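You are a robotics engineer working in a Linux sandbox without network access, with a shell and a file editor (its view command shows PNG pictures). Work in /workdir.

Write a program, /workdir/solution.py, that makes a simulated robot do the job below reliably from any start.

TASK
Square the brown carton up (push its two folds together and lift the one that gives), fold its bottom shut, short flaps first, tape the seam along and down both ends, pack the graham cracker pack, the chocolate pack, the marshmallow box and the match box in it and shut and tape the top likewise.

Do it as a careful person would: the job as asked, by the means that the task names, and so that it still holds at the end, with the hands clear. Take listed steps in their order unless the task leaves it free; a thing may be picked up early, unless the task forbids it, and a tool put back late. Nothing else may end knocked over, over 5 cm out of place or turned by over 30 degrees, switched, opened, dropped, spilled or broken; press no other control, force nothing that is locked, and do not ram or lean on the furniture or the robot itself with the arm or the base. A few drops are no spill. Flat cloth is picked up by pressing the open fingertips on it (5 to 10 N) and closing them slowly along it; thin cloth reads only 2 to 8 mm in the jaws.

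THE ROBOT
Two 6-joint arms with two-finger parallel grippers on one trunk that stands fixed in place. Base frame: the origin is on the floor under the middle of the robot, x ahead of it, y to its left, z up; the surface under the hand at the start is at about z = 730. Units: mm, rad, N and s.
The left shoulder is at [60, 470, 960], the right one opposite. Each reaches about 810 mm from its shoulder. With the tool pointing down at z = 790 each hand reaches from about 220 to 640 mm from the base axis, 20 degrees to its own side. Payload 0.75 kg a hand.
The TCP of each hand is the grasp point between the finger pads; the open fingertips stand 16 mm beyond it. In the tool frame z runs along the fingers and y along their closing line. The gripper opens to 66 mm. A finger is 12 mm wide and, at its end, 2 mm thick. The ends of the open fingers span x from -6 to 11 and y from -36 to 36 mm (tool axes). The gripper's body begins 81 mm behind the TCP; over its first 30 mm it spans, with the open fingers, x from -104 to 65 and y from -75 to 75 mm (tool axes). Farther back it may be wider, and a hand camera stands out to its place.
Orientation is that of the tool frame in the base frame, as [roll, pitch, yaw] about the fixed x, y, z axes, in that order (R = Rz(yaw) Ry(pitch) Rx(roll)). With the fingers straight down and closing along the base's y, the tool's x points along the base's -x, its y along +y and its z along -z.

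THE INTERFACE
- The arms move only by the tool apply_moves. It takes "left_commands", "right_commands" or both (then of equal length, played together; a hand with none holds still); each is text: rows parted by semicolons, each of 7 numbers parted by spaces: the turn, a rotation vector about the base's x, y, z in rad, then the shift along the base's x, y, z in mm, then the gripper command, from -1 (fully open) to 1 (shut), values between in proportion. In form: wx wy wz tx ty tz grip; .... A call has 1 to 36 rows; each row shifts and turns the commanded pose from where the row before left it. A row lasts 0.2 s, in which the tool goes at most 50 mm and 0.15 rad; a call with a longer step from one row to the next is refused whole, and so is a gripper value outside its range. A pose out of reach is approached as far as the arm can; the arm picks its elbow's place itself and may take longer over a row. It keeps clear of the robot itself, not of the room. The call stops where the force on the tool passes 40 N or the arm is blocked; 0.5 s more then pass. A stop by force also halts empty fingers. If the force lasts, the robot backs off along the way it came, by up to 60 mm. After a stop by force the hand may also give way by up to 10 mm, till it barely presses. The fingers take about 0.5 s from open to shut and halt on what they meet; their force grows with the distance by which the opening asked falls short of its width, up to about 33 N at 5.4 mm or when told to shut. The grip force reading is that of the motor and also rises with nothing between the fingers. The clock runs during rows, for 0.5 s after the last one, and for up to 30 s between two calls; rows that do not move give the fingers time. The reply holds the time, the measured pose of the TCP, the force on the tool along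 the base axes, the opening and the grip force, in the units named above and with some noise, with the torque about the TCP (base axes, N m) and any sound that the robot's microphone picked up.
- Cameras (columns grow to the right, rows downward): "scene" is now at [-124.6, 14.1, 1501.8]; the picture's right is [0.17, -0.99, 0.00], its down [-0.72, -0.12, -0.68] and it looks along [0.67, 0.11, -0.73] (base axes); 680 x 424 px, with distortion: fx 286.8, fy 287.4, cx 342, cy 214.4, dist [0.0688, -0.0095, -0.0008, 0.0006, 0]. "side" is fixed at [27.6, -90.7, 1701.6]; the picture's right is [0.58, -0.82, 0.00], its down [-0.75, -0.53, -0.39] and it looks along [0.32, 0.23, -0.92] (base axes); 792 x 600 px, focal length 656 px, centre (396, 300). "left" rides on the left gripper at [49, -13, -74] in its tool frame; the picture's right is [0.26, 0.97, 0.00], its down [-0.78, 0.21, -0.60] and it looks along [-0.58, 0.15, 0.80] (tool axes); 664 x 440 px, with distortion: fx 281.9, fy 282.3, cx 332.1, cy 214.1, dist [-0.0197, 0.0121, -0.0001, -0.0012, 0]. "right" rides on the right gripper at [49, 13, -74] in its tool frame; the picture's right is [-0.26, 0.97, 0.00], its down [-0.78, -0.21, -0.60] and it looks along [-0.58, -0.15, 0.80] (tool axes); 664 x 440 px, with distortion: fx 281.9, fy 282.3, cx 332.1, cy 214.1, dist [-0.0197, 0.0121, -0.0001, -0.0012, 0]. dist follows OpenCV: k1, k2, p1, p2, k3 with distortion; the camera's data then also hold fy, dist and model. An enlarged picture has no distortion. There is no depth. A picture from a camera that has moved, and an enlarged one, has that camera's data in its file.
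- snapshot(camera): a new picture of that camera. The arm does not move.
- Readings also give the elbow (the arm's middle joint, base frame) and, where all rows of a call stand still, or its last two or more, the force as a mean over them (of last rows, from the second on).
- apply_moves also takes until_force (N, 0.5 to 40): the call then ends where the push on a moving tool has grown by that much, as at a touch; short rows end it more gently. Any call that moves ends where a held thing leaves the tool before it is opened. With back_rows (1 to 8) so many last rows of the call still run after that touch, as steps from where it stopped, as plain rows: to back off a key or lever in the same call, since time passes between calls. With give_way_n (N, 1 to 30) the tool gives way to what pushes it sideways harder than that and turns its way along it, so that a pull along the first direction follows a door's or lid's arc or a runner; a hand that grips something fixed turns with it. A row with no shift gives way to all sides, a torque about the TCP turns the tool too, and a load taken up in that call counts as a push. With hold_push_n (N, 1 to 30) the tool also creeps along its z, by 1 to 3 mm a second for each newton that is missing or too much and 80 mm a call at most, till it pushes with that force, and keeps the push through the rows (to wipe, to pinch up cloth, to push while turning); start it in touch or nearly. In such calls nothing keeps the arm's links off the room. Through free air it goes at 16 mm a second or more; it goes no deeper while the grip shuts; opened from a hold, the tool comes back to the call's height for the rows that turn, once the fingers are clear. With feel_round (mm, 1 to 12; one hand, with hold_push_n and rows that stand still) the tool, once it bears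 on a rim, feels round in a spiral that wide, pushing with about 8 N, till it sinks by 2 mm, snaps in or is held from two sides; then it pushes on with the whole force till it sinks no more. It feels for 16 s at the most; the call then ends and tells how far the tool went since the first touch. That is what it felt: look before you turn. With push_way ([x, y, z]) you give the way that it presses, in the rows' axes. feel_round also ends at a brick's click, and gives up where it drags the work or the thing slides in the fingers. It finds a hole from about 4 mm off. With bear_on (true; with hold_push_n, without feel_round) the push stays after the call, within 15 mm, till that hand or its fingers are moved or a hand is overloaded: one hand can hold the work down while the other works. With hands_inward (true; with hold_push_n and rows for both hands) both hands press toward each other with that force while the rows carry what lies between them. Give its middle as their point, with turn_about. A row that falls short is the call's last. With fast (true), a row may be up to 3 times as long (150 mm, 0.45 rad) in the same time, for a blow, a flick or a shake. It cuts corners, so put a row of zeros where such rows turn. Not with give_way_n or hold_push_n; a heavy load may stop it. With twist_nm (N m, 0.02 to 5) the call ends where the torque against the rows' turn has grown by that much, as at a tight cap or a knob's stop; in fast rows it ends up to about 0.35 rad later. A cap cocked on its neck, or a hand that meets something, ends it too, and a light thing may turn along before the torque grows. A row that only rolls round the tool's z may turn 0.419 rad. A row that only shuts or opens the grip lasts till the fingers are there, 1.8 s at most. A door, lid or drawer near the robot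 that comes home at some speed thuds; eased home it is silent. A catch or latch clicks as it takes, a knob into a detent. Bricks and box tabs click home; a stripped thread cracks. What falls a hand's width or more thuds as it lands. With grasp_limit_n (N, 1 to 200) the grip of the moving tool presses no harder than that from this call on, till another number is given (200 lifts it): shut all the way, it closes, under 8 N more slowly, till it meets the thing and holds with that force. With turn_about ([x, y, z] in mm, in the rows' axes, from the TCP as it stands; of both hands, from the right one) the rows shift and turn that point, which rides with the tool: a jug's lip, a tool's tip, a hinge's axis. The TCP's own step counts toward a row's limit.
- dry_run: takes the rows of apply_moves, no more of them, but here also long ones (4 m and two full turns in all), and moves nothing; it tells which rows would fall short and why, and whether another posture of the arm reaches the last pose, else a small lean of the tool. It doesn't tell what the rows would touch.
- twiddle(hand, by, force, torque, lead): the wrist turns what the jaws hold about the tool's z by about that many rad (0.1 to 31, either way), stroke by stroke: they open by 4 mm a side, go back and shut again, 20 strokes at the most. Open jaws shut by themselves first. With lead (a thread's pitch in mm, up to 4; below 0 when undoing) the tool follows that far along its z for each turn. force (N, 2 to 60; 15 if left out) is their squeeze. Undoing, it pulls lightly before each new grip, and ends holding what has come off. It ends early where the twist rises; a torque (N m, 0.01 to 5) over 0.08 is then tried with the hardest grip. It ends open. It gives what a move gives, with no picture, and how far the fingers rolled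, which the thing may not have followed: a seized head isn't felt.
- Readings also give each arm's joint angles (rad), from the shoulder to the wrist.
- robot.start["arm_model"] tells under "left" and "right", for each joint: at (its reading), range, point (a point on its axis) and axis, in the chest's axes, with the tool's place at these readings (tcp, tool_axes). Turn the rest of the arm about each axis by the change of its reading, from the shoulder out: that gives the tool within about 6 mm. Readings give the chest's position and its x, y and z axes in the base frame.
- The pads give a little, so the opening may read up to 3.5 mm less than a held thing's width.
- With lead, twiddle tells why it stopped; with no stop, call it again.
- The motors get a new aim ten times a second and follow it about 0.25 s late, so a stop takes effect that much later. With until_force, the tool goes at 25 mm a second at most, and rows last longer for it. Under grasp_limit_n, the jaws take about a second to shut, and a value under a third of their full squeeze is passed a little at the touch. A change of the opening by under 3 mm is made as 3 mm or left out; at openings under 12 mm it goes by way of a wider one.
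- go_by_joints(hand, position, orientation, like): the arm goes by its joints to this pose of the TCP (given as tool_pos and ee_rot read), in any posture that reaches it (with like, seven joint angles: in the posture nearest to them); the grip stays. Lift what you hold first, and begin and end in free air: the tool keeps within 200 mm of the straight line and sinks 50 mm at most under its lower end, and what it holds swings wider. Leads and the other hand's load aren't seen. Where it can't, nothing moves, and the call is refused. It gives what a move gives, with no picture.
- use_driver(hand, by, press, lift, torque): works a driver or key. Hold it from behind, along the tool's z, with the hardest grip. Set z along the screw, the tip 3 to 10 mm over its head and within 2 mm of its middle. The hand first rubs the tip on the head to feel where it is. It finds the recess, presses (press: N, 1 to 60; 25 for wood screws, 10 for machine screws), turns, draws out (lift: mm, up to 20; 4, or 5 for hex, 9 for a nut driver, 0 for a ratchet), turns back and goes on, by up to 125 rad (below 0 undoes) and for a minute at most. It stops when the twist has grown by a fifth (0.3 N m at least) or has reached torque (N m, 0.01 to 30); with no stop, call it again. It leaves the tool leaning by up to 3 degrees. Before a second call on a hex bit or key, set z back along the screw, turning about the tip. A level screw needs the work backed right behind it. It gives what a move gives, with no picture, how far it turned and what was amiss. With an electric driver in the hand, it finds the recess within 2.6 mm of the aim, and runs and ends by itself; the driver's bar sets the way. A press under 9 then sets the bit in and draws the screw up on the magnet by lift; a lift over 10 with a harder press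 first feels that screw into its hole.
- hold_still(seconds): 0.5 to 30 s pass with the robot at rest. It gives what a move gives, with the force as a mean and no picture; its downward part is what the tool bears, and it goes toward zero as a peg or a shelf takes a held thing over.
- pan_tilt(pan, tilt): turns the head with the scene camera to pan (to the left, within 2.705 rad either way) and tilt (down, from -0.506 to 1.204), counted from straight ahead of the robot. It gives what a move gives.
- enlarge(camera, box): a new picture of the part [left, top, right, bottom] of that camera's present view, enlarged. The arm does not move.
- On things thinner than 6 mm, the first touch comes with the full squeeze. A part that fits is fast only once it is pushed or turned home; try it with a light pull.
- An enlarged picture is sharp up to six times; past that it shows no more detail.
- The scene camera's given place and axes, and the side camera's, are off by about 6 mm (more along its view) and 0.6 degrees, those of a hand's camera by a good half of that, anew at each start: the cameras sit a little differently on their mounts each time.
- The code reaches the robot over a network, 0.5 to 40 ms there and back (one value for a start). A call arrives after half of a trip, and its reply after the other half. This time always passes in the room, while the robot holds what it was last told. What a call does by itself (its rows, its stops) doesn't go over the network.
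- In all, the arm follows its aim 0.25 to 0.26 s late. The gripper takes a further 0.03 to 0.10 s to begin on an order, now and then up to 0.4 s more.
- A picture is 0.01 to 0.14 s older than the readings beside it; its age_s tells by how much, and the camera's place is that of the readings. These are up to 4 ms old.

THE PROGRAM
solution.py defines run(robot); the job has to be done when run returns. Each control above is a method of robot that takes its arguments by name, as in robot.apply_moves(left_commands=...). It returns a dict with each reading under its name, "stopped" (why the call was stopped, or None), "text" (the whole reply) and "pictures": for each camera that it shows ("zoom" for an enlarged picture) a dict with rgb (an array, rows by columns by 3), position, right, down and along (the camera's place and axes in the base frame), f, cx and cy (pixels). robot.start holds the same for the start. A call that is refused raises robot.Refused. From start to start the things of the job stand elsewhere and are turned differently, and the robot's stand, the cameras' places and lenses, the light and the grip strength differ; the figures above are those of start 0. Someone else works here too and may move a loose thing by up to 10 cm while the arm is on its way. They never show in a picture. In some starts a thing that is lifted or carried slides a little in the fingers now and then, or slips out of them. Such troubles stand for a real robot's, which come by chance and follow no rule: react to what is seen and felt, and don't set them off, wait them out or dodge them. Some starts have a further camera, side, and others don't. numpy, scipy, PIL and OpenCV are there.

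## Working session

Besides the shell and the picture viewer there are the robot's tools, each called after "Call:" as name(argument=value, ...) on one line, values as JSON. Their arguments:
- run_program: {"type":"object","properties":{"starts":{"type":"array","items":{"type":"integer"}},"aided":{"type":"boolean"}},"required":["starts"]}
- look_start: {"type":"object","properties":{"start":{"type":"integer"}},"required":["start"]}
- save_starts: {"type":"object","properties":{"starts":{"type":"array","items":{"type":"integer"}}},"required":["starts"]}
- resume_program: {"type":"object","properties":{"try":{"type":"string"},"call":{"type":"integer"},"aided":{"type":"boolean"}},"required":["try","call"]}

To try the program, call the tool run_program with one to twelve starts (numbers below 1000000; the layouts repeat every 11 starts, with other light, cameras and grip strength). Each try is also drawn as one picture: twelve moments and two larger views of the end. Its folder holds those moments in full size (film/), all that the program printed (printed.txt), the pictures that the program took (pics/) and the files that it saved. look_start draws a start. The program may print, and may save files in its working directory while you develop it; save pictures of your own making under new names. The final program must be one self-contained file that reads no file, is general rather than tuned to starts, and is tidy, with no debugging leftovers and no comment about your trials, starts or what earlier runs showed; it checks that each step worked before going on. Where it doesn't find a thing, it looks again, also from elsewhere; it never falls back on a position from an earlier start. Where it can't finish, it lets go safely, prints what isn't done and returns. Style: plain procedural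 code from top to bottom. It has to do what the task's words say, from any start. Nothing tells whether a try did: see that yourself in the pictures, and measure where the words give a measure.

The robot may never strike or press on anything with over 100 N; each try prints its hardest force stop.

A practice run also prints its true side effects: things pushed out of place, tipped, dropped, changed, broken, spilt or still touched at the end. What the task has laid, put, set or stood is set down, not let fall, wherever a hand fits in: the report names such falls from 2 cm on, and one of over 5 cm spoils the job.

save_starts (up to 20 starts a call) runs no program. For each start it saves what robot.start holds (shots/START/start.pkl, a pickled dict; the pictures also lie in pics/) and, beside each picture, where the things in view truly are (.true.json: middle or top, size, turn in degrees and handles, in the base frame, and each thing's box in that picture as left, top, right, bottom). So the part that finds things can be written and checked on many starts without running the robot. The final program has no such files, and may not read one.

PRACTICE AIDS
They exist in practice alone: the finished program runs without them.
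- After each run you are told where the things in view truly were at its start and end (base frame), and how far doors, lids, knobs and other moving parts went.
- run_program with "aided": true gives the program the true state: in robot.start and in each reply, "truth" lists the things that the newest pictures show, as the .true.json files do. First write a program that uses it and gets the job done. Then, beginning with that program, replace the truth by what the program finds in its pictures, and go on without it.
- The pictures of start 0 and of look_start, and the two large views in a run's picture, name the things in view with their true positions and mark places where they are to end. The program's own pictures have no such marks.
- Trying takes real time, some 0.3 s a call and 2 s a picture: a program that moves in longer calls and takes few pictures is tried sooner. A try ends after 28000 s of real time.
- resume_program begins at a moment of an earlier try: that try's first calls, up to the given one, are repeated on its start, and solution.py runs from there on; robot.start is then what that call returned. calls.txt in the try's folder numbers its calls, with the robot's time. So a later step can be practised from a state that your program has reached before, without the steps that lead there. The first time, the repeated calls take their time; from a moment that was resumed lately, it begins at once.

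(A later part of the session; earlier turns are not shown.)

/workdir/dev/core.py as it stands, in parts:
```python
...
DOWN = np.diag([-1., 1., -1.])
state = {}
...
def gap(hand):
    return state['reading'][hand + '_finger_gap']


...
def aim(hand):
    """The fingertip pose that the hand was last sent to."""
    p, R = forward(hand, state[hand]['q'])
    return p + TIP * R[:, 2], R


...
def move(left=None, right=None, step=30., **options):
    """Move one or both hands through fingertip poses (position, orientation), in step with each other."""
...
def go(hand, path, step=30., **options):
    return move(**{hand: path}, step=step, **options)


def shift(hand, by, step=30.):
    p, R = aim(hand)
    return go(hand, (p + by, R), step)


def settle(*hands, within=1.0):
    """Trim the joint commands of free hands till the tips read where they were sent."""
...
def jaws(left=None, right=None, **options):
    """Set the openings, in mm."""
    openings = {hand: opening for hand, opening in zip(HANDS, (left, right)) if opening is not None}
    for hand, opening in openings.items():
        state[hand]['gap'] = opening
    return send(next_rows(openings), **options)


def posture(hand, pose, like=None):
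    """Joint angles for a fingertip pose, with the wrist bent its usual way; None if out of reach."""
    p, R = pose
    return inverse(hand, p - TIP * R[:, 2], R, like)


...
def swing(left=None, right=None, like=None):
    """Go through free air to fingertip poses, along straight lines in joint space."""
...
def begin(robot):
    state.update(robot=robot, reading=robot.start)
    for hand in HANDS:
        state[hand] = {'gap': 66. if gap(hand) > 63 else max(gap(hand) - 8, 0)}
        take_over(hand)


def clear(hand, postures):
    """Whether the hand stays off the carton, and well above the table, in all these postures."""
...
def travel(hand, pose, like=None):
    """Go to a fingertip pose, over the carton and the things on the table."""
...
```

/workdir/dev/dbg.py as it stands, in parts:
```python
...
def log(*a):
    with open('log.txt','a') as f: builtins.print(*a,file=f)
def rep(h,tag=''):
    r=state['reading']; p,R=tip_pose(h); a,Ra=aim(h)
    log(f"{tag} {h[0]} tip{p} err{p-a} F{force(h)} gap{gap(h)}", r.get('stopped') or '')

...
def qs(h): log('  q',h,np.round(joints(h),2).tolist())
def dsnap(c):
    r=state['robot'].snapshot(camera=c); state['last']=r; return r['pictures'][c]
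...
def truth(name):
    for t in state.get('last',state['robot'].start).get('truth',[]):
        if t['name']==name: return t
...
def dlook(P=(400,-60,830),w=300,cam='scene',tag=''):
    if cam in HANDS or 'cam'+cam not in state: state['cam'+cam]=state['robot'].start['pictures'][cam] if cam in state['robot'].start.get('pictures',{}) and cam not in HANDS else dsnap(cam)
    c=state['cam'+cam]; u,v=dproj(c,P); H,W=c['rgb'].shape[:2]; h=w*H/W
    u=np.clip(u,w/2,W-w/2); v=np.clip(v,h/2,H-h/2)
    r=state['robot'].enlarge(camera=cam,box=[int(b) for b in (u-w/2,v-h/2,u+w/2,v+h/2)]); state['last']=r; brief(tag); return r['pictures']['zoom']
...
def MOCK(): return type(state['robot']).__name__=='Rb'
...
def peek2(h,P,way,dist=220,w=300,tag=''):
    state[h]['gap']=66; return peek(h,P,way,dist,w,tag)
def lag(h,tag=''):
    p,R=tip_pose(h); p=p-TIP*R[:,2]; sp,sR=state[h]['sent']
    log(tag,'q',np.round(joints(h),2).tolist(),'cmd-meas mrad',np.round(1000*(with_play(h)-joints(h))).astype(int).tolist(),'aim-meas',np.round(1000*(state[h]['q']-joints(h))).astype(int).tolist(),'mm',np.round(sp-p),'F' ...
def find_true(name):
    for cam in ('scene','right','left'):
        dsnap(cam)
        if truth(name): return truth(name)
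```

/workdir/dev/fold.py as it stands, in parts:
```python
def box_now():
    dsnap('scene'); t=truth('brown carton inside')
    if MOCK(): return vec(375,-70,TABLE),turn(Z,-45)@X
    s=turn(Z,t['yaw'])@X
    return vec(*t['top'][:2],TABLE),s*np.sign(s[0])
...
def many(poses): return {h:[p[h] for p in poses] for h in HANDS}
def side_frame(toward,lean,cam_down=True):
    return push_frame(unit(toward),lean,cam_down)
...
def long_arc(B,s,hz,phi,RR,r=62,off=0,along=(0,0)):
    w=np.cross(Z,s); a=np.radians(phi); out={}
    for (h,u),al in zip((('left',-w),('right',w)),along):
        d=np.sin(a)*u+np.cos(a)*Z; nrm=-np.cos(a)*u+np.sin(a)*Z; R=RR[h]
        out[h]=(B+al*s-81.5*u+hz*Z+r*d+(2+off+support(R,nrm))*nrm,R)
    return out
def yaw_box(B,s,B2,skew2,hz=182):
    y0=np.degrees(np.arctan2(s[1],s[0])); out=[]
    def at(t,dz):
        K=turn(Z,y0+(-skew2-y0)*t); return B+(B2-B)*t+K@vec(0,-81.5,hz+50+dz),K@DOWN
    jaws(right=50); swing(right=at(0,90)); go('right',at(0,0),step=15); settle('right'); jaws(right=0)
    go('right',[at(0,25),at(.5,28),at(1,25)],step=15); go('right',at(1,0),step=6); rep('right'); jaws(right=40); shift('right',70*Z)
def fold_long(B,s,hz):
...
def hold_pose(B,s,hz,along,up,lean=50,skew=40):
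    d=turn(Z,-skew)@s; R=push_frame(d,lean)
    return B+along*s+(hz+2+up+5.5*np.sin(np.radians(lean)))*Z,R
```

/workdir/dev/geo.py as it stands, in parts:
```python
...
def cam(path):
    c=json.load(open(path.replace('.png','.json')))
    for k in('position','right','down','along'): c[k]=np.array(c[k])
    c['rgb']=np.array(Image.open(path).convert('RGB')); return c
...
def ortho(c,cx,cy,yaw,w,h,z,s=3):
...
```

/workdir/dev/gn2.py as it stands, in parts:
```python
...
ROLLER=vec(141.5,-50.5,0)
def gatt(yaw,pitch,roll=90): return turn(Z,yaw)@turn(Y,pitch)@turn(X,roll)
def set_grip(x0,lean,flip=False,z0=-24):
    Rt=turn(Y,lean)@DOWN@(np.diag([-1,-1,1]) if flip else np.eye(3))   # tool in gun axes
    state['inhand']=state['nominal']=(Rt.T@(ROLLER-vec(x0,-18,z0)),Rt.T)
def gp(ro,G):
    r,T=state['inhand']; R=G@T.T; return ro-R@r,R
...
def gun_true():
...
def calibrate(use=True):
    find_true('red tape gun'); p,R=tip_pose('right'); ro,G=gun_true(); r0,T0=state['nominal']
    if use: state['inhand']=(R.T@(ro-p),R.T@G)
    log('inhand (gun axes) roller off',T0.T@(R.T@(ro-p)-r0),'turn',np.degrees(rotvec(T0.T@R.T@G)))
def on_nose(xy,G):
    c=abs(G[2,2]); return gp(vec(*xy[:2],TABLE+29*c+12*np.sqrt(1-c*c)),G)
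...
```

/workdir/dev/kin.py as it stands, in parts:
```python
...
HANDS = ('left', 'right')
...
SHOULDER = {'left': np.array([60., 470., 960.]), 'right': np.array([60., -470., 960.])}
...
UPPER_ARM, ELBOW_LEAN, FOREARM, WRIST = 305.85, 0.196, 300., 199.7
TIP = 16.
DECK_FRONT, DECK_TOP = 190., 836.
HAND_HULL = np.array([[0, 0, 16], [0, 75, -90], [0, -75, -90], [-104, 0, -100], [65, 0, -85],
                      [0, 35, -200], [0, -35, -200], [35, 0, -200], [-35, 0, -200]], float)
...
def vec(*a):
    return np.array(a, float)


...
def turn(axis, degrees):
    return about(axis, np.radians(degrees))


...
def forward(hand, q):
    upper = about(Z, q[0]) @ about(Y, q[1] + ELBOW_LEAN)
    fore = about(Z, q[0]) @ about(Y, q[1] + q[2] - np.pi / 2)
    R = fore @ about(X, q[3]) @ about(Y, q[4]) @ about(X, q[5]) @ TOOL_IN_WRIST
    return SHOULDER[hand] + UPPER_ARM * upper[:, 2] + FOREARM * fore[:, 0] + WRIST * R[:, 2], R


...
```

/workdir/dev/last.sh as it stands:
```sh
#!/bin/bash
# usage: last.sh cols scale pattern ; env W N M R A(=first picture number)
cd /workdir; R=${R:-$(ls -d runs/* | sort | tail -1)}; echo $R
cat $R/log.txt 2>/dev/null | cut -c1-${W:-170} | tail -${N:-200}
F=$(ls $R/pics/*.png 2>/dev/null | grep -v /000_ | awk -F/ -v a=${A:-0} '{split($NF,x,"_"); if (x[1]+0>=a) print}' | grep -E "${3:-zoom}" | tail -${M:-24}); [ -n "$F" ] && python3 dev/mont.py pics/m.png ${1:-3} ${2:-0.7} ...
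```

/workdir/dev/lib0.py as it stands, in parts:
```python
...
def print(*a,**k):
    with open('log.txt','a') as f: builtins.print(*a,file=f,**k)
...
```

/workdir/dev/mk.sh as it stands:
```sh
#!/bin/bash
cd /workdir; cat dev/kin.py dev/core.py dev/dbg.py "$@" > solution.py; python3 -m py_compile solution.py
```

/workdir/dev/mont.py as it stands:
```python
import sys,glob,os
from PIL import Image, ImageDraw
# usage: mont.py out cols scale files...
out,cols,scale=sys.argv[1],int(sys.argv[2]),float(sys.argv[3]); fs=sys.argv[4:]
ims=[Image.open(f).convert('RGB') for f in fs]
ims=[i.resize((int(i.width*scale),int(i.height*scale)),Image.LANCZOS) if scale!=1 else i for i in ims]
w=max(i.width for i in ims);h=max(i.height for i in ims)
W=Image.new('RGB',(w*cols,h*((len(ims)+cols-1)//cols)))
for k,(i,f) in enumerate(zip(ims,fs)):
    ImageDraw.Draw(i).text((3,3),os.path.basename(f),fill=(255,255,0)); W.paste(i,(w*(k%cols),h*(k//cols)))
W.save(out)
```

View /workdir/pics/m.png

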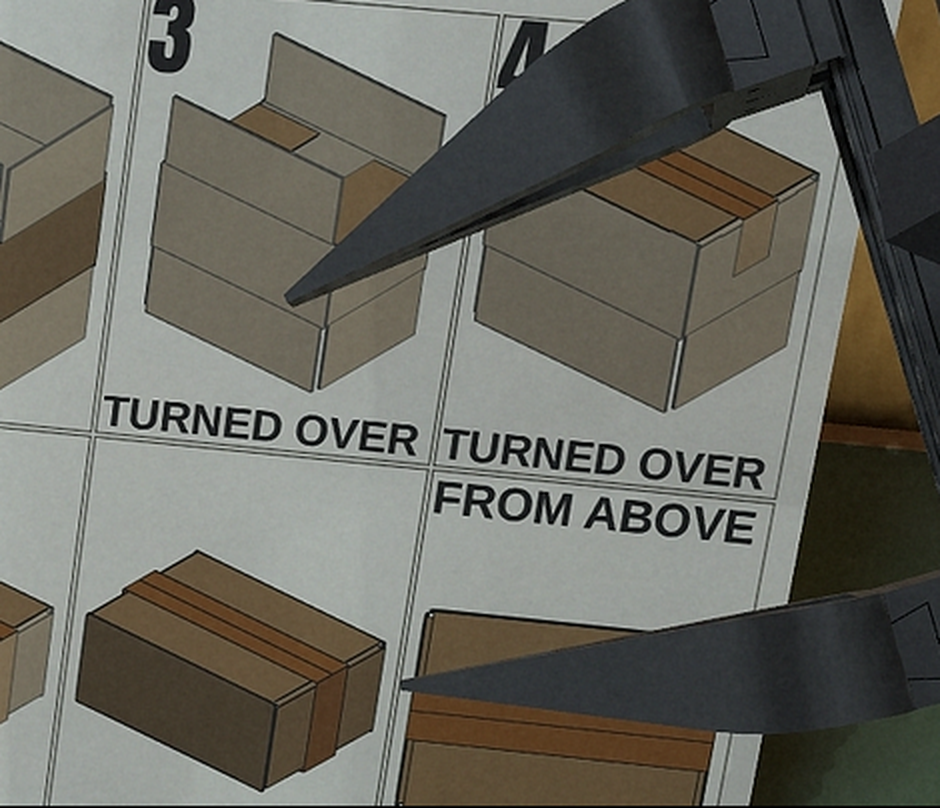

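```bash
cd /workdir; python3 - <<'E'
import sys; sys.path.insert(0,'dev')
from geo import *
ims=[]
for st,(x,y,yaw) in ((3,(582,-378,32)),(6,(417,-351,33))):
    c=cam(f'shots/{st}/pics/000_right.png') if 1 else None
    ims.append(ortho(c,x,y,yaw,360,200,759,s=2.5))
Image.fromarray(np.vstack(ims)).save('pics/m.png')
E
ls runs/021_start10/pics runs/020_start10/pics runs/023_start10/pics| grep png | tr '\n' ' '
```

```text
000_left.png 000_right.png 000_scene.png 000_side.png 044_scene.png 046_scene.png 050_scene.png 052_scene.png 055_zoom.png 057_zoom.png 059_scene.png 061_scene.png 063_scene.png 065_scene.png 067_scene.png 069_scene.png 071_scene.png 073_scene.png 074_zoom.png 000_left.png 000_right.png 000_scene.png 000_side.png 045_scene.png 047_scene.png 051_scene.png 053_scene.png 056_zoom.png 058_zoom.png 063_scene.png 064_zoom.png 000_left.png 000_right.png 000_scene.png 000_side.png 004_scene.png 005_right.png 009_zoom.png 010_right.png 017_zoom.png 021_zoom.png 024_zoom.png 028_zoom.png 032_zoom.png 033_right.png 035_zoom.png 039_zoom.png 040_right.png 043_zoom.png 044_zoom.png 
```

View /workdir/pics/m.png

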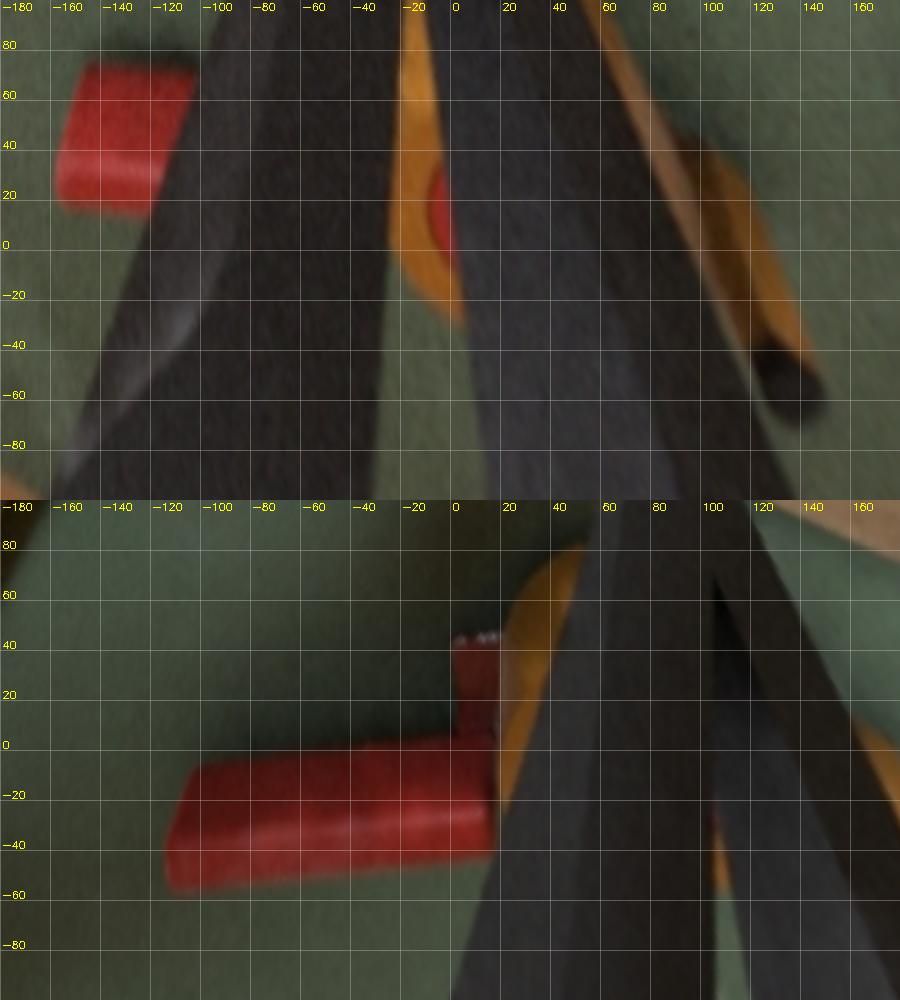

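```bash
cd /workdir; python3 - <<'E'
s=open('dev/kin.py').read()
s=s.replace("HAND_HULL = np.array([[0, 0, 16], [0, 75, -90]","HAND_HULL = np.array([[0, 34, 16], [0, -34, 16], [0, 75, -90]")
open('dev/kin.py','w').write(s)
s=open('dev/fold.py').read()
s=s.replace("jaws(right=40); shift('right',70*Z)","jaws(right=40); shift('right',90*Z)")
s+='''def fold_hold(B,s,hz):
    w=np.cross(Z,s); L=lambda tag='': dlook((400,-70,900),240,tag=tag)
    RR={'left':side_frame(-w+0.3*s,48),'right':side_frame(w-0.2*s,48)}
    A=lambda *a,**k: long_arc(B,s,hz,*a,RR,along=(-10,25),**k)
    state['left']['gap']=state['right']['gap']=0
    for h,(p,R) in A(0,off=18).items(): travel(h,(p+70*Z,R))
    move(**A(0,off=14)); settle(*HANDS)
    move(**many([A(0,off=-5)]+[A(ph,off=-6) for ph in (15,30,45,60,75,90)]),step=8); rep('left'); rep('right'); L()
    state['robot'].hold_still(seconds=10)
    go('left',[A(ph)['left'] for ph in (80,60,40)],step=15); state['left']['gap']=66
    def H(side,up): p,R=hold_pose(B,s,hz,-45,up); return p+side*w,R
    go('left',[H(25,75)]); go('left',[H(14,45),H(6,22),H(0,0),H(0,-22)],step=8); rep('left'); L('left on')
    p,R=aim('right'); go('right',[(p+25*Z,R),(p+70*Z-70*w,R)],step=15); L('right off')
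'''
open('dev/fold.py','w').write(s)
E
cat > dev/e27.py <<'E'
GUN_AT=(vec(480,-450,759),60)
def turn_gun(c,yaw,c2,yaw2):
    set_grip(-60,0,z0=-16)
    def at(t,dz=0):
        Rg=turn(Z,yaw+(yaw2-yaw)*t); p,R=gp(c+(c2-c)*t+Rg@ROLLER,Rg); return p+dz*Z,R
    state['right']['gap']=50; travel('right',at(0,120)); go('right',at(0,45)); go('right',at(0),step=10); settle('right'); jaws(right=0)
    go('right',[at(t,1) for t in np.linspace(0,1,7)[1:]],step=12); settle('right'); jaws(right=50); go('right',at(1,110))
def lift_gun(skew):
    c,yaw=GUN_AT; set_grip(-50,-36,z0=-12); Rg=turn(Z,yaw); ro=c+Rg@ROLLER; P,R=gp(ro,Rg)
    state['right']['gap']=50; travel('right',(P+90*Z,R)); go('right',(P+35*Z,R)); go('right',(P,R),step=10); settle('right'); jaws(right=0); rep('right'); calibrate(False)
    go('right',[on_nose(ro,gatt(yaw-(yaw+10)*t,55*t,90*t)) for t in np.linspace(0,1,11)[1:]],step=15); qs('right'); calibrate(False)
    return ro
E
cat > dev/e28.py <<'E'
def run(robot):
    begin(robot); B,s=box_now(); skew=25; swing(left=(vec(300,250,1080),DOWN))
    yaw_box(B,s,vec(372,-105,730),skew); state['bulk']=(vec(372,-105,730),turn(Z,-skew)@X,vec(120,86,265))
    turn_gun(vec(474,-416,759),10,*GUN_AT); B,s=box_now() if not MOCK() else (vec(372,-105,730),turn(Z,-skew)@X); log(B,s); t=find_true('red tape gun'); log(t and (t['centre'],t['yaw']))
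    peek2('right',GUN_AT[0],-Z,300,500)
    fold_hold(B,s,182); state['bulk']=(B,s,vec(120,86,190))
    ro=lift_gun(skew); W=B+117*s+184*Z; w=np.cross(Z,s)
    P=lambda out,dz,pitch,side=0: gp(W+out*s+dz*Z+side*w,gatt(-skew,pitch))
    go('right',[gp(vec(*ro[:2],800),gatt(-10,60)),P(20,0,80,-180),P(25,25,90,-80),P(25,25,90)],step=20); settle('right',within=2); calibrate(); lag('right')
    dlook(W+100*Z,200)
E
dev/mk.sh dev/fold.py dev/gn2.py dev/e27.py dev/e28.py; python3 -W ignore dev/mock.py 10
```

```text
mock ok 32 calls 73.6 s
```

Call:
resume_program(try="043_start10", call=141, aided=true)

```text
start 10: the program ran to its end; ended at 331 s after 62 calls; force stops 0; side effects: campfire box back bottom is still touched; campfire box front bottom is still touched; campfire gun is still touched; picture: runs/059_start10/film.png
truly, at the start (base frame, mm): brown carton middle [460.0, 10.0, 732.0], turned -90.0 degrees; graham cracker pack middle [320.0, 268.0, 750.0], turned 77.0 degrees; brown carton inside top [415.0, 10.0, 813.0], turned -90.0 degrees; chocolate pack middle [426.0, 298.0, 743.0], turned 97.0 degrees; marshmallow box middle [516.0, 245.0, 751.0], turned -89.0 degrees; match box middle [670.0, 260.0, 743.0], turned 36.0 degrees; brown carton front bottom flap middle [369.0, 10.0, 732.0], turned to 0.0 degrees (shut 90.0, open 0.0); brown carton left bottom flap middle [373.0, 45.0, 738.0], turned to 0.0 degrees (shut 90.0, open 0.0); brown carton back bottom flap middle [369.0, -150.0, 741.0], turned to 0.0 degrees (shut 90.0, open 0.0); brown carton left wall middle [460.0, 45.0, 738.0], turned to 2.0 degrees (shut 90.0, open 0.0); brown carton back wall middle [460.0, -150.0, 741.0], turned to 178.0 degrees (shut 90.0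, open 0.0); brown carton right bottom flap middle [373.0, -185.0, 735.0], turned to -0.0 degrees (shut 90.0, open 0.0); brown carton left top flap middle [547.0, 45.0, 738.0], turned to 0.0 degrees (shut 90.0, open 0.0); brown carton front top flap middle [551.0, 10.0, 732.0], turned to 0.0 degrees (shut 90.0, open 0.0); brown carton back top flap middle [551.0, -150.0, 741.0], turned to 0.0 degrees (shut 90.0, open 0.0)
truly, at the end (base frame, mm): brown carton middle [378.0, -42.0, 861.0], turned 168.0 degrees; graham cracker pack middle [320.0, 268.0, 750.0], turned 77.0 degrees; brown carton inside top [360.0, -122.0, 906.0], turned 168.0 degrees; chocolate pack middle [426.0, 298.0, 743.0], turned 97.0 degrees; marshmallow box middle [516.0, 245.0, 751.0], turned -89.0 degrees; match box middle [670.0, 260.0, 743.0], turned 36.0 degrees; brown carton right bottom flap middle [288.0, -106.0, 907.0], turned to 91.3 degrees (shut 90.0, open 0.0); brown carton front bottom flap middle [369.0, -82.0, 912.0], turned to 90.4 degrees (shut 90.0, open 0.0); brown carton back bottom flap middle [356.0, -163.0, 912.0], turned to 90.4 degrees (shut 90.0, open 0.0); red tape gun middle [547.0, -189.0, 1076.0], turned -100.0 degrees; brown carton right wall middle [248.0, -98.0, 861.0], turned to 91.4 degrees (shut 90.0, open 0.0); brown carton left bottom flap middle [437.0, -140.0, 907.0], turned to 92.2 degrees (shut 90.0, open 0.0); brown carton back wall middle [347.0, -203.0, 861.0], turned to 88.6 degrees (shut 90.0, open 0.0); brown carton right top flap middle [248.0, -98.0, 774.0], turned to -0.0 degrees (shut 90.0, open 0.0); brown carton front top flap middle [378.0, -41.0, 770.0], turned to -1.3 degrees (shut 90.0, open 0.0); brown carton left wall middle [477.0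, -147.0, 861.0], turned to 91.4 degrees (shut 90.0, open 0.0)
truly, parts that move: brown carton front bottom flap turns from 90 (shut) to 0 (open) degrees: 0 at the start, 0 to 90.4 on the way, 90.4 at the end; brown carton left bottom flap turns from 90 (shut) to 0 (open) degrees: 0 at the start, 0 to 92.2 on the way, 92.2 at the end; brown carton back bottom flap turns from 90 (shut) to 0 (open) degrees: 0 at the start, -2.6 to 90.4 on the way, 90.4 at the end; brown carton left wall turns from 90 (shut) to 0 (open) degrees: 2 at the start, 2 to 91.4 on the way, 91.4 at the end; brown carton back wall turns from 90 (shut) to 0 (open) degrees: 178 at the start, 88.6 to 178 on the way, 88.6 at the end; brown carton right bottom flap turns from 90 (shut) to 0 (open) degrees: -0 at the start, -0 to 91.3 on the way, 91.3 at the end; brown carton left top flap turns from 90 (shut) to 0 (open) degrees: 0 at the start, 0 to 0 on the way, 0 at the end; brown carton front top flap turns from 90 (shut) to 0 (open) degrees: 0 at the start, -3.5 to 1.2 on the way, -1.3 at the end
```

```bash
cd /workdir; dev/last.sh 3 0.7; tail -3 runs/059_start10/calls.txt
```

```text
runs/059_start10
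 r tip[ 338.5 -179.1  961.3] err[ 0.9 -0.3 -0.7] F[1.9 0.4 5.7] gap2.7 
[ 376. -104.  730.] [ 0.9 -0.4 -0. ]
([480.0, -451.0, 759.0], 60.0)
   T  C[411, -29, 861] yaw155 tilt90 gun[480, -451, 759] yaw60 tilt0 lw=88 lbf=88 rbf=86
   ASTRAY left [389.1 -80.7 938.3] [13.9  1.4 26.2]
 l tip[389.1 -80.7 938.3] err[13.9  1.4 26.2] F[ 3.8  8.3 18.5] gap0.0 
 r tip[ 392.  -130.3  923.7] err[ 1.5  2.  11.7] F[-3.2 -8.  16.4] gap0.0 
   T  C[377, -45, 861] yaw168 tilt90 fbf=81 bbf=90 lbf=90 rbf=90 lw=91 ftf=-4 btf=7
   ASTRAY left [338.  -91.4 927. ] [ 2.8 -6.4 30.8]
 l tip[338.  -91.4 927. ] err[ 2.8 -6.4 30.8] F[ 1.   1.4 16.3] gap65.9 
   T left on C[378, -41, 861] yaw168 tilt90 bbf=90 rbf=91 fbf=90 lbf=92 lw=91 btf=4
   T right off C[378, -42, 861] yaw168 tilt90 rbf=91 fbf=90 bbf=90 lbf=92 lw=91 btf=4
 r tip[ 470.1 -503.1  747.6] err[-0.5 -0.8  0.6] F[ 3.8 -1.8 -0.3] gap21.9 
inhand (gun axes) roller off [-1.   0.8 -0.9] turn [ 0.1  0.1 -1.2]
  q right [-0.04, 0.27, 2.06, 1.53, 0.86, 0.21]
inhand (gun axes) roller off [  1.7 -12.4  13.3] turn [-2.3 -3.3 -1.1]
inhand (gun axes) roller off [ 4.  -0.6 11.4] turn [-1.2 -2.9  0.6]
 q [0.34, 0.24, 1.26, 0.74, 1.01, 2.16] cmd-meas mrad [-3, -56, -1, 20, -1, -14] aim-meas [1, 5, -10, 2, 7, -3] mm [-10.  -3.  33.] F [ 8.  2. -2.]
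   T  C[378, -42, 861] yaw168 tilt90 rbf=91 fbf=90 bbf=90 gun[547, -189, 1076] yaw-100 tilt87 lbf=92 lw=91
201 330.9 s apply_moves
202 330.9 s snapshot
203 331.0 s enlarge
```

View /workdir/pics/m.png

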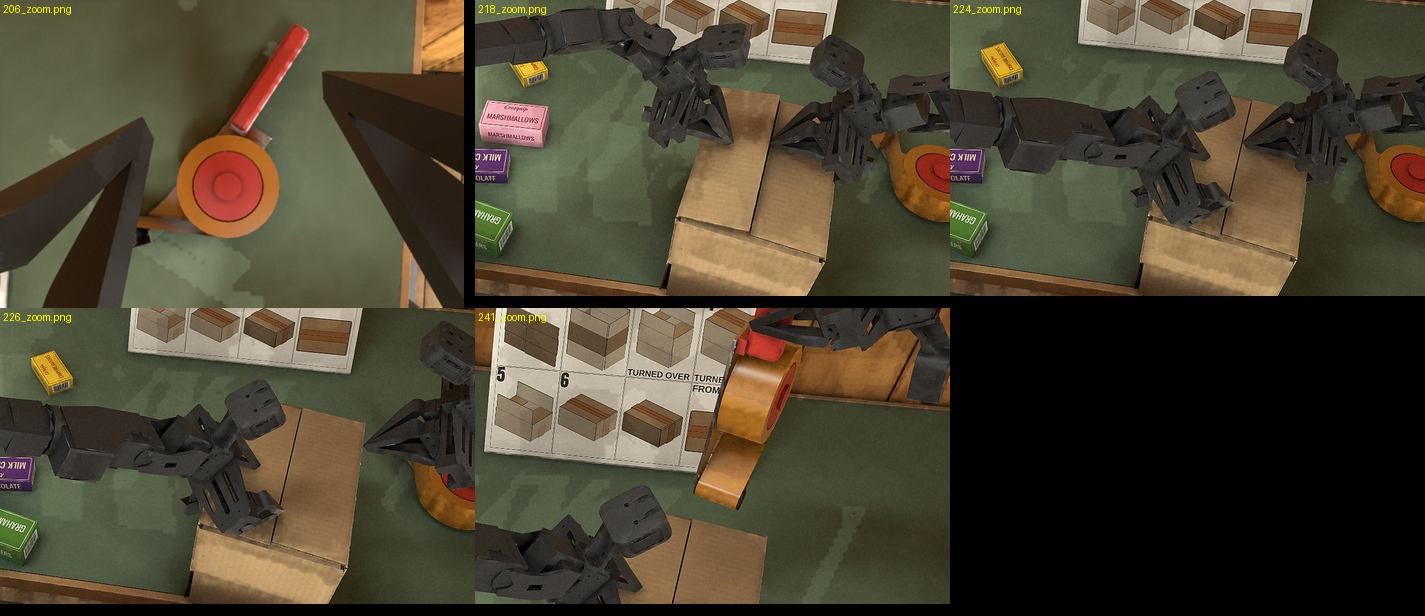

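```bash
cd /workdir; cat > dev/tp.py <<'E'
heard=[]
def text():
    for l in state['reading'].get('text','').split('\n'):
        if l.startswith('heard'): heard.append(l[7:])
def brief0(t=''): pass
E
cat > dev/e29.py <<'E'
def run(robot):
    global brief
    begin(robot); skew=12; B,s=vec(362,-122.5,730),turn(Z,-skew)@X; w=np.cross(Z,s); W=B+117*s+184*Z; brief=brief0
    def L(tag='',cam=None,always=True):
        dlook((400,-100,900),260,'side') if cam=='side' else dlook((400,-100,900),200,'scene') if cam else dsnap('scene')
        ro,G=gun_true(); r=ro-W; t=truth('brown carton inside')
        if always or heard: log(tag,'roller %.0f %.0f %.0f'%(r@s,r@w,r[2]),'pitch %.0f'%np.degrees(np.arctan2(-G[2,0],G[:,0]@s)),'tq',state['reading']['right_ft_torque'],'gap',gap('right'),heard,t and (t['top'][:2],t['yaw']))
        heard.clear()
    P=lambda out,dz,pitch,side=0: gp(W+out*s+dz*Z+side*w,gatt(-skew,pitch))
    set_grip(-50,-36,z0=-12)
    if MOCK(): swing(left=hold_pose(B,s,182,-45,0),right=P(30,25,90))
    shift('left',-27*Z,6); calibrate()
    go('right',P(25,25,90),step=8); settle('right',within=2); calibrate(); go('right',[P(25,25,90),P(22,-52,90)],step=8); settle('right',within=2); L('free')
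    for o in (5,-5,-15,-25): go('right',P(o,-52,90),step=4); L('press%d'%o)
    lag('right')
    for z in (-44,-36,-28,-20,-12,-4): go('right',P(-25,z,90),step=4); L('up')
    go('right',[P(20,-8,90),P(20,22,90),P(-8,22,80)],step=8); settle('right',within=2); calibrate(); L('above',1)
    go('right',P(-8,22,80),step=8); settle('right',within=2); go('right',P(-8,2,80),step=4); L('down')
    go('right',P(-70,2,80),step=4); L('top')
    go('right',P(-70,25,80),step=8); shift('left',60*Z); go('left',(vec(330,200,1050),aim('left')[1])); L('left off',1)
    go('right',[P(-70,2,80),P(-228,2,60)],step=5); L('top2',1)
    go('right',[P(-228,22,60),P(-262,22,40),P(-262,0,25)],step=6); settle('right',within=2); calibrate()
    H=lambda up: hold_pose(B,s,182,30,up,lean=55,skew=80)
    swing(left=H(70)); go('left',H(5)); go('left',H(-26),step=6); go('right',P(-258,-6,25),step=4); settle('right',within=2); L('free')
    for o in (-240,-230,-222): go('right',P(o,-6,25),step=4); L('pressed')
    for z in (-14,-22,-30,-38,-46,-54,-62,-70): go('right',P(-222,z,25),step=4); L('down')
    go('right',[P(-262,-65,25),P(-262,0,35)],step=6); L('off');  go('right',[P(-262,60,45),P(-262,60,60,-120)],step=12); L('away',1)
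    shift('left',70*Z); peek2('left',W-30*Z,vec(-.3,-.93,-.2),200,300)
E
dev/mk.sh dev/fold.py dev/gn2.py dev/tp.py dev/e29.py; python3 -W ignore dev/mock.py 10
```

```text
Traceback (most recent call last):
  File "/workdir/dev/mock.py", line 27, in <module>
    rb=Rb(); G['run'](rb); print('mock ok',rb.n,'calls',rb.r['t'],'s')
             ~~~~~~~~^^^^
  File "solution.py", line 525, in run
    go('right',[P(-70,2,80),P(-228,2,60)],step=5); L('top2',1)
    ~~^^^^^^^^^^^^^^^^^^^^^^^^^^^^^^^^^^^^^^^^^^^
  File "solution.py", line 247, in go
    return move(**{hand: path}, step=step, **options)
  File "solution.py", line 242, in move
    raise Trouble('a pose is out of reach')
Trouble: a pose is out of reach
```

```bash
cd /workdir; cat > dev/scan1.py <<'E'
import sys
exec(open('/workdir/dev/kin.py').read()+open('/workdir/dev/core.py').read()+open('/workdir/dev/gn2.py').read())
np.set_printoptions(precision=2,suppress=True,linewidth=200)
def load(q,hand='right'):
    p,R=forward(hand,q); S=SHOULDER[hand]; d=vec(np.cos(q[0]),np.sin(q[0]),0)
    re=UPPER_ARM*np.sin(q[1]+ELBOW_LEAN); rw=(p-WRIST*R[:,2]-S)@d; t=(p-S)@d-rw
    return 1.14*.55*re+1.14*(re+.7*(rw-re))+.37*(rw+.2*t)+.85*(rw+.5*t)+.38*(rw+t)
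if __name__=='__main__':
  set_grip(-50,-36,z0=-12)
  for B,skew,h in (((362,-122),12,184),((372,-105),25,184),((372,-105),25,104)):
    s=turn(Z,-skew)@X; W=vec(*B,730+h)+117*s
    print(B,skew,h)
    for out,dz,ps in ((20,-55,(75,90,105)),(-8,2,(50,65,80,90)),(-70,2,(40,60,80,90)),(-150,2,(40,60,80,90)),(-228,2,(30,40,60,80)),(-262,0,(15,25,35)),(-222,-60,(15,25,35))):
        for pt in ps:
            pose=gp(W+out*s+dz*Z,gatt(-skew,pt)); q=posture('right',pose)
            print('  ',out,dz,pt,None if q is None else (q,int(load(q))), (pose[0]-216*pose[1][:,2]).astype(int))
E
python3 dev/scan1.py | head -54
```

```text
(362, -122) 12 184
   20 -55 75 (array([0.45, 0.14, 1.68, 0.94, 0.74, 1.57]), 1145) [ 412 -299 1175]
   20 -55 90 (array([0.34, 0.37, 1.34, 0.92, 1.05, 1.8 ]), 1336) [ 493 -316 1177]
   20 -55 105 (array([0.26, 0.66, 0.91, 0.95, 1.33, 2.05]), 1539) [ 573 -333 1158]
   -8 2 50 (array([ 0.8 , -0.21,  2.06,  0.56,  0.21,  1.73]), 835) [ 258 -266 1180]
   -8 2 65 (array([ 0.61, -0.08,  1.81,  0.74,  0.59,  1.71]), 959) [ 331 -281 1218]
   -8 2 80 (array([0.45, 0.11, 1.52, 0.81, 0.92, 1.83]), 1129) [ 411 -299 1235]
   -8 2 90 (array([0.37, 0.27, 1.3 , 0.85, 1.11, 1.94]), 1258) [ 466 -310 1234]
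   -70 2 40 (array([ 1.17, -0.29,  2.27, -1.58,  0.29, -2.42]), 713) [ 155 -244 1145]
   -70 2 60 (array([ 0.84, -0.25,  2.01,  0.42,  0.38,  2.04]), 799) [ 245 -263 1208]
   -70 2 80 (array([ 0.56, -0.05,  1.71,  0.78,  0.81,  1.9 ]), 983) [ 351 -286 1235]
   -70 2 90 (array([0.46, 0.09, 1.54, 0.85, 1.  , 1.95]), 1099) [ 405 -297 1234]
   -150 2 40 (array([ 1.5 , -0.3 ,  2.28, -1.47,  0.59, -2.39]), 680) [  77 -227 1145]
   -150 2 60 (array([ 1.12, -0.35,  2.1 , -0.26,  0.37,  2.82]), 698) [ 167 -247 1208]
   -150 2 80 (array([ 0.76, -0.21,  1.89,  0.64,  0.68,  2.1 ]), 823) [ 273 -269 1235]
   -150 2 90 (array([ 0.62, -0.1 ,  1.77,  0.81,  0.86,  2.05]), 918) [ 327 -281 1234]
   -228 2 30 (array([ 1.91, -0.1 ,  2.24, -1.55,  1.03, -2.21]), 779) [ -34 -204 1103]
   -228 2 40 (array([ 1.79, -0.23,  2.21, -1.4 ,  0.86, -2.32]), 721) [   1 -211 1145]
   -228 2 60 (array([ 1.44, -0.37,  2.12, -0.78,  0.53, -2.83]), 664) [  91 -230 1208]
   -228 2 80 (array([ 1.01, -0.33,  2.  ,  0.35,  0.56,  2.49]), 713) [ 196 -253 1235]
   -262 0 15 (array([ 2.1 ,  0.2 ,  2.17, -1.62,  1.31, -2.14]), 934) [-106 -188 1027]
   -262 0 25 (array([ 2.05,  0.04,  2.18, -1.54,  1.18, -2.18]), 864) [ -82 -193 1078]
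   -262 0 35 (array([ 1.96, -0.11,  2.17, -1.44,  1.04, -2.25]), 794) [ -50 -200 1123]
   -222 -60 15 (array([ 2.01,  0.32,  2.3 , -1.77,  1.28, -1.88]), 920) [ -67 -197  967]
   -222 -60 25 (array([ 1.94,  0.13,  2.33, -1.73,  1.12, -1.91]), 850) [ -43 -202 1018]
   -222 -60 35 (array([ 1.84, -0.04,  2.34, -1.67,  0.93, -1.97]), 781) [ -11 -208 1063]
(372, -105) 25 184
   20 -55 75 (array([0.51, 0.07, 1.77, 0.78, 0.51, 1.85]), 1093) [ 381 -288 1175]
   20 -55 90 (array([0.35, 0.24, 1.53, 0.89, 0.82, 1.91]), 1240) [ 456 -324 1177]
   20 -55 105 (array([0.23, 0.46, 1.26, 0.96, 1.09, 2.05]), 1408) [ 530 -358 1158]
   -8 2 50 (array([ 0.94, -0.14,  1.99, -0.86,  0.29, -2.99]), 902) [ 239 -222 1180]
   -8 2 65 (array([ 0.72, -0.09,  1.82,  0.24,  0.42,  2.33]), 964) [ 306 -254 1218]
   -8 2 80 (array([0.51, 0.03, 1.61, 0.64, 0.71, 2.11]), 1077) [ 380 -288 1235]
   -8 2 90 (array([0.4 , 0.15, 1.46, 0.77, 0.89, 2.11]), 1174) [ 431 -312 1234]
   -70 2 40 (array([ 1.29, -0.1 ,  2.08, -1.47,  0.61, -2.38]), 884) [ 143 -178 1145]
   -70 2 60 None [ 227 -216 1208]
   -70 2 80 (array([ 0.67, -0.07,  1.74,  0.5 ,  0.61,  2.3 ]), 978) [ 324 -262 1235]
   -70 2 90 (array([0.53, 0.02, 1.63, 0.71, 0.78, 2.2 ]), 1056) [ 375 -286 1234]
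   -150 2 40 (array([ 1.54, -0.03,  2.  , -1.4 ,  0.84, -2.35]), 929) [  71 -144 1145]
   -150 2 60 (array([ 1.25, -0.17,  1.94, -0.83,  0.55, -2.76]), 867) [ 154 -183 1208]
   -150 2 80 (array([ 0.9 , -0.16,  1.84,  0.18,  0.53,  2.71]), 892) [ 252 -228 1235]
   -150 2 90 (array([ 0.73, -0.1 ,  1.78,  0.56,  0.64,  2.43]), 940) [ 302 -252 1234]
   -228 2 30 (array([ 1.81,  0.2 ,  1.85, -1.44,  1.15, -2.3 ]), 1094) [ -32  -95 1103]
   -228 2 40 (array([ 1.73,  0.08,  1.86, -1.33,  1.02, -2.34]), 1026) [   0 -111 1145]
   -228 2 60 (array([ 1.5 , -0.11,  1.87, -0.98,  0.74, -2.52]), 909) [  83 -150 1208]
   -228 2 80 None [ 181 -195 1235]
   -262 0 15 (array([ 1.94,  0.47,  1.71, -1.53,  1.36, -2.33]), 1253) [ -99  -64 1027]
   -262 0 25 (array([ 1.9 ,  0.34,  1.74, -1.45,  1.26, -2.32]), 1190) [ -77  -75 1078]
   -262 0 35 (array([ 1.85,  0.21,  1.77, -1.36,  1.15, -2.32]), 1119) [ -47  -88 1123]
   -222 -60 15 (array([ 1.88,  0.53,  1.86, -1.63,  1.31, -2.11]), 1211) [-63 -81 967]
   -222 -60 25 (array([ 1.83,  0.38,  1.91, -1.57,  1.19, -2.09]), 1148) [ -41  -91 1018]
   -222 -60 35 (array([ 1.76,  0.23,  1.96, -1.5 ,  1.05, -2.09]), 1078) [ -11 -105 1063]
(372, -105) 25 104
   20 -55 75 (array([0.51, 0.17, 1.93, 1.25, 0.37, 1.34]), 1121) [ 381 -288 1095]
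```

```bash
cd /workdir; python3 - <<'E'
exec(open('dev/scan1.py').read().split("if __name__")[0])
set_grip(-50,-36,z0=-12)
for B,skew,h in (((362,-122),12,184),((372,-105),25,184),((372,-105),25,104)):
    s=turn(Z,-skew)@X; W=vec(*B,730+h)+117*s; w=np.cross(Z,s)
    P=lambda out,dz,pitch,side=0: gp(W+out*s+dz*Z+side*w,gatt(-skew,pitch))
    a=posture('right',P(-228,40,85),vec(0,0,0,.5,.5,2.4)); b=posture('right',P(-262,40,30),vec(0,0,0,1.6,-1.2,1))
    print(a,b)
    if a is None: continue
    for q in np.linspace(a,b,7):
        p,R=forward('right',q); r,T=state['inhand']; ro=p+TIP*R[:,2]+R@r-W; print('  ',int(ro@s),int(ro@w),int(ro[2]))
E
```

```text
[ 0.91 -0.3   1.84  0.47  0.75  2.45] [ 2.01 -0.1   2.1   1.71 -1.13  0.77]
   -228 0 40
   -264 99 66
   -293 161 93
   -303 183 101
   -297 162 85
   -281 98 56
   -262 0 40
[ 1.06 -0.19  1.74  0.01  0.65  3.02] [ 1.88  0.22  1.68  1.78 -1.23  0.69]
   -227 0 40
   -308 96 75
   -360 167 121
   -365 202 146
   -335 191 130
   -293 122 81
   -261 0 40
[ 1.06 -0.16  1.98  0.02  0.38  3.01] [ 1.88  0.34  1.81  1.69 -1.19  0.94]
   -227 0 40
   -294 82 63
   -334 144 88
   -341 174 99
   -321 162 87
   -290 103 59
   -262 0 40
```

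```bash
cd /workdir; python3 - <<'E'
s=open('dev/e29.py').read()
s=s.replace("go('right',[P(-70,2,80),P(-228,2,60)],step=5)","go('right',[P(-70,2,80),P(-228,2,85)],step=5)")
s=s.replace("go('right',[P(-228,22,60),P(-262,22,40),P(-262,0,25)],step=6);","go('right',P(-228,40,85),step=8); swing(right=P(-262,40,30),like=vec(0,0,0,1.6,-1.2,1)); go('right',P(-262,0,25),step=6);")
s=s.replace("vec(330,200,1050)","vec(400,300,1050)")
open('dev/e29.py','w').write(s)
E
dev/mk.sh dev/fold.py dev/gn2.py dev/tp.py dev/e29.py; python3 -W ignore dev/mock.py 10
```

```text
mock ok 44 calls 81.8 s
```

Call:
resume_program(try="059_start10", call=201, aided=true)

```text
start 10: the program ran to its end; ended at 422 s after 91 calls; force stops 0; side effects: campfire box front bottom is still touched; campfire gun is still touched; picture: runs/060_start10/film.png
truly, at the start (base frame, mm): brown carton middle [460.0, 10.0, 732.0], turned -90.0 degrees; graham cracker pack middle [320.0, 268.0, 750.0], turned 77.0 degrees; brown carton inside top [415.0, 10.0, 813.0], turned -90.0 degrees; chocolate pack middle [426.0, 298.0, 743.0], turned 97.0 degrees; marshmallow box middle [516.0, 245.0, 751.0], turned -89.0 degrees; match box middle [670.0, 260.0, 743.0], turned 36.0 degrees; brown carton front bottom flap middle [369.0, 10.0, 732.0], turned to 0.0 degrees (shut 90.0, open 0.0); brown carton left bottom flap middle [373.0, 45.0, 738.0], turned to 0.0 degrees (shut 90.0, open 0.0); brown carton back bottom flap middle [369.0, -150.0, 741.0], turned to 0.0 degrees (shut 90.0, open 0.0); brown carton left wall middle [460.0, 45.0, 738.0], turned to 2.0 degrees (shut 90.0, open 0.0); brown carton back wall middle [460.0, -150.0, 741.0], turned to 178.0 degrees (shut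 90.0, open 0.0); brown carton right bottom flap middle [373.0, -185.0, 735.0], turned to -0.0 degrees (shut 90.0, open 0.0); brown carton left top flap middle [547.0, 45.0, 738.0], turned to 0.0 degrees (shut 90.0, open 0.0); brown carton front top flap middle [551.0, 10.0, 732.0], turned to 0.0 degrees (shut 90.0, open 0.0); brown carton back top flap middle [551.0, -150.0, 741.0], turned to 0.0 degrees (shut 90.0, open 0.0)
truly, at the end (base frame, mm): brown carton middle [436.0, -11.0, 884.0], turned 164.0 degrees; graham cracker pack middle [320.0, 268.0, 750.0], turned 77.0 degrees; brown carton inside top [430.0, -89.0, 935.0], turned 164.0 degrees; chocolate pack middle [426.0, 298.0, 743.0], turned 97.0 degrees; marshmallow box middle [516.0, 245.0, 751.0], turned -89.0 degrees; match box middle [670.0, 260.0, 743.0], turned 36.0 degrees; brown carton left bottom flap middle [502.0, -110.0, 914.0], turned to 90.1 degrees (shut 90.0, open 0.0); brown carton front bottom flap middle [442.0, -49.0, 936.0], turned to 90.2 degrees (shut 90.0, open 0.0); red tape gun middle [163.0, -206.0, 1102.0], turned -20.0 degrees; brown carton back bottom flap middle [425.0, -129.0, 944.0], turned to 90.3 degrees (shut 90.0, open 0.0); brown carton left wall middle [525.0, -122.0, 858.0], turned to 91.2 degrees (shut 90.0, open 0.0); brown carton right bottom flap middle [362.0, -68.0, 959.0], turned to 90.2 degrees (shut 90.0, open 0.0); brown carton back wall middle [399.0, -170.0, 900.0], turned to 88.8 degrees (shut 90.0, open 0.0); brown carton front top flap middle [406.0, -24.0, 800.0], turned to 15.4 degrees (shut 90.0, open 0.0); brown carton right wall middle [310.0, -60.0, 926.0], turned to 91.2 degrees (shut 90.0, open 0.0); brown carton back top flap middle [371.0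, -173.0, 813.0], turned to -0.9 degrees (shut 90.0, open 0.0)
truly, parts that move: brown carton front bottom flap turns from 90 (shut) to 0 (open) degrees: 0 at the start, 0 to 90.4 on the way, 90.2 at the end; brown carton left bottom flap turns from 90 (shut) to 0 (open) degrees: 0 at the start, 0 to 92.2 on the way, 90.1 at the end; brown carton back bottom flap turns from 90 (shut) to 0 (open) degrees: 0 at the start, -2.6 to 90.4 on the way, 90.3 at the end; brown carton left wall turns from 90 (shut) to 0 (open) degrees: 2 at the start, 2 to 91.4 on the way, 91.2 at the end; brown carton back wall turns from 90 (shut) to 0 (open) degrees: 178 at the start, 88.6 to 178 on the way, 88.8 at the end; brown carton right bottom flap turns from 90 (shut) to 0 (open) degrees: -0 at the start, -0 to 91.3 on the way, 90.2 at the end; brown carton left top flap turns from 90 (shut) to 0 (open) degrees: 0 at the start, 0 to 0 on the way, 0 at the end; brown carton front top flap turns from 90 (shut) to 0 (open) degrees: 0 at the start, -4.2 to 15.5 on the way, 15.4 at the end
```

```bash
cd /workdir; W=200 dev/last.sh 2 0.9
```

```text
runs/060_start10
   ASTRAY left [339.3 -97.7 926.8] [ 1.5 -6.2 26.6]
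inhand (gun axes) roller off [ 4.1 -0.5 10.7] turn [-1.3 -2.7  0.5]
inhand (gun axes) roller off [ 5.4 -1.4  7.3] turn [ 3.2 -2.9  0.3]
free roller 20 -3 -53 pitch 90 tq [-0.02, 0.01, -0.07] gap 21.6 [] ([360.0, -129.0], 168.0)
press5 roller 14 -4 -55 pitch 88 tq [-0.12, -0.32, 0.07] gap 21.9 [] ([360.0, -129.0], 168.0)
press-5 roller 12 -4 -57 pitch 87 tq [-0.14, -0.55, -0.03] gap 21.9 [] ([360.0, -129.0], 168.0)
press-15 roller 13 -5 -58 pitch 83 tq [-0.2, -0.61, 0.04] gap 22.4 [] ([360.0, -129.0], 168.0)
press-25 roller 14 -5 -60 pitch 81 tq [-0.21, -0.7, 0.07] gap 23.2 [] ([360.0, -129.0], 168.0)
 q [0.36, 0.26, 1.5, 1.0, 1.02, 1.66] cmd-meas mrad [13, -50, -3, 19, 9, 33] aim-meas [10, -4, 0, 6, 12, 37] mm [-11.   5.  29.] F [12.  1. -3.]
up roller 13 -6 -53 pitch 80 tq [-0.06, -0.82, -0.13] gap 23.5 [] ([360.0, -130.0], 168.0)
up roller 15 -4 -46 pitch 80 tq [-0.08, -0.75, -0.14] gap 23.5 ['rip'] ([360.0, -130.0], 168.0)
up roller 14 -5 -39 pitch 80 tq [-0.08, -0.76, -0.13] gap 23.5 [] ([360.0, -130.0], 168.0)
up roller 14 -4 -32 pitch 80 tq [-0.05, -0.73, -0.13] gap 23.5 [] ([360.0, -130.0], 168.0)
up roller 12 -4 -23 pitch 81 tq [-0.02, -0.72, -0.14] gap 23.5 [] ([360.0, -130.0], 168.0)
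up roller 13 -4 -15 pitch 81 tq [-0.02, -0.72, -0.16] gap 23.5 [] ([360.0, -130.0], 168.0)
inhand (gun axes) roller off [8.1 0.8 2.9] turn [ 0.8 -1.   0.9]
above roller -6 4 20 pitch 79 tq [-0.06, 0.21, 0.12] gap 21.9 [] ([360.0, -130.0], 168.0)
down roller -8 2 12 pitch 79 tq [-0.12, 0.1, 0.1] gap 21.9 ['rip'] ([360.0, -130.0], 168.0)
top roller -67 -1 11 pitch 79 tq [-0.04, 0.05, 0.06] gap 21.6 ['rip, rip'] ([360.0, -130.0], 168.0)
left off roller -74 -1 32 pitch 80 tq [0.1, 0.08, -0.08] gap 21.6 [] ([361.0, -123.0], 168.0)
top2 roller -230 0 11 pitch 85 tq [-0.03, 0.29, 0.07] gap 21.6 ['rip, rip, rip, rip'] ([352.0, -121.0], 168.0)
inhand (gun axes) roller off [ 2.3 -4.8 -8.2] turn [ 0.8  2.7 -1.9]
   ASTRAY left [ 393.8 -135.9  934.8] [ 2.5 -7.1 42.3]
free roller -260 2 -7 pitch 26 tq [0.07, 0.48, 0.17] gap 22.1 ['snap'] ([363.0, -122.0], 168.0)
pressed roller -246 2 -11 pitch 27 tq [0.06, 0.52, -0.14] gap 22.1 [] ([363.0, -122.0], 168.0)
pressed roller -246 2 -21 pitch 30 tq [0.15, 0.7, -0.09] gap 23.0 [] ([363.0, -122.0], 168.0)
pressed roller -247 -5 -31 pitch 33 tq [0.21, 0.74, -0.15] gap 24.0 [] ([363.0, -122.0], 168.0)
down roller -248 -6 -40 pitch 33 tq [0.15, 0.73, 0.01] gap 24.0 [] ([363.0, -122.0], 168.0)
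down roller -247 -6 -48 pitch 34 tq [0.09, 0.77, 0.01] gap 24.0 [] ([363.0, -122.0], 168.0)
down roller -247 -6 -56 pitch 34 tq [0.09, 0.89, 0.05] gap 24.0 [] ([363.0, -122.0], 168.0)
down roller -247 -6 -64 pitch 33 tq [0.15, 0.91, 0.07] gap 24.0 [] ([363.0, -122.0], 168.0)
down roller -246 -6 -72 pitch 33 tq [0.05, 0.87, 0.05] gap 24.0 [] ([363.0, -122.0], 168.0)
down roller -248 -6 -82 pitch 34 tq [0.12, 0.85, 0.04] gap 24.0 [] ([363.0, -122.0], 168.0)
down roller -247 -8 -90 pitch 34 tq [0.1, 0.88, 0.05] gap 24.0 [] ([363.0, -122.0], 168.0)
down roller -247 -8 -98 pitch 34 tq [0.07, 0.81, 0.07] gap 24.0 [] ([363.0, -122.0], 168.0)
off roller -284 -13 -27 pitch 43 tq [0.16, 0.22, -0.04] gap 24.0 [] ([363.0, -122.0], 168.0)
away roller -287 -132 39 pitch 67 tq [0.16, 0.18, 0.06] gap 24.0 [] ([363.0, -122.0], 168.0)
   ASTRAY left [511.3 -70.7 961.3] [ -2.4 -14.7  68.5]
```

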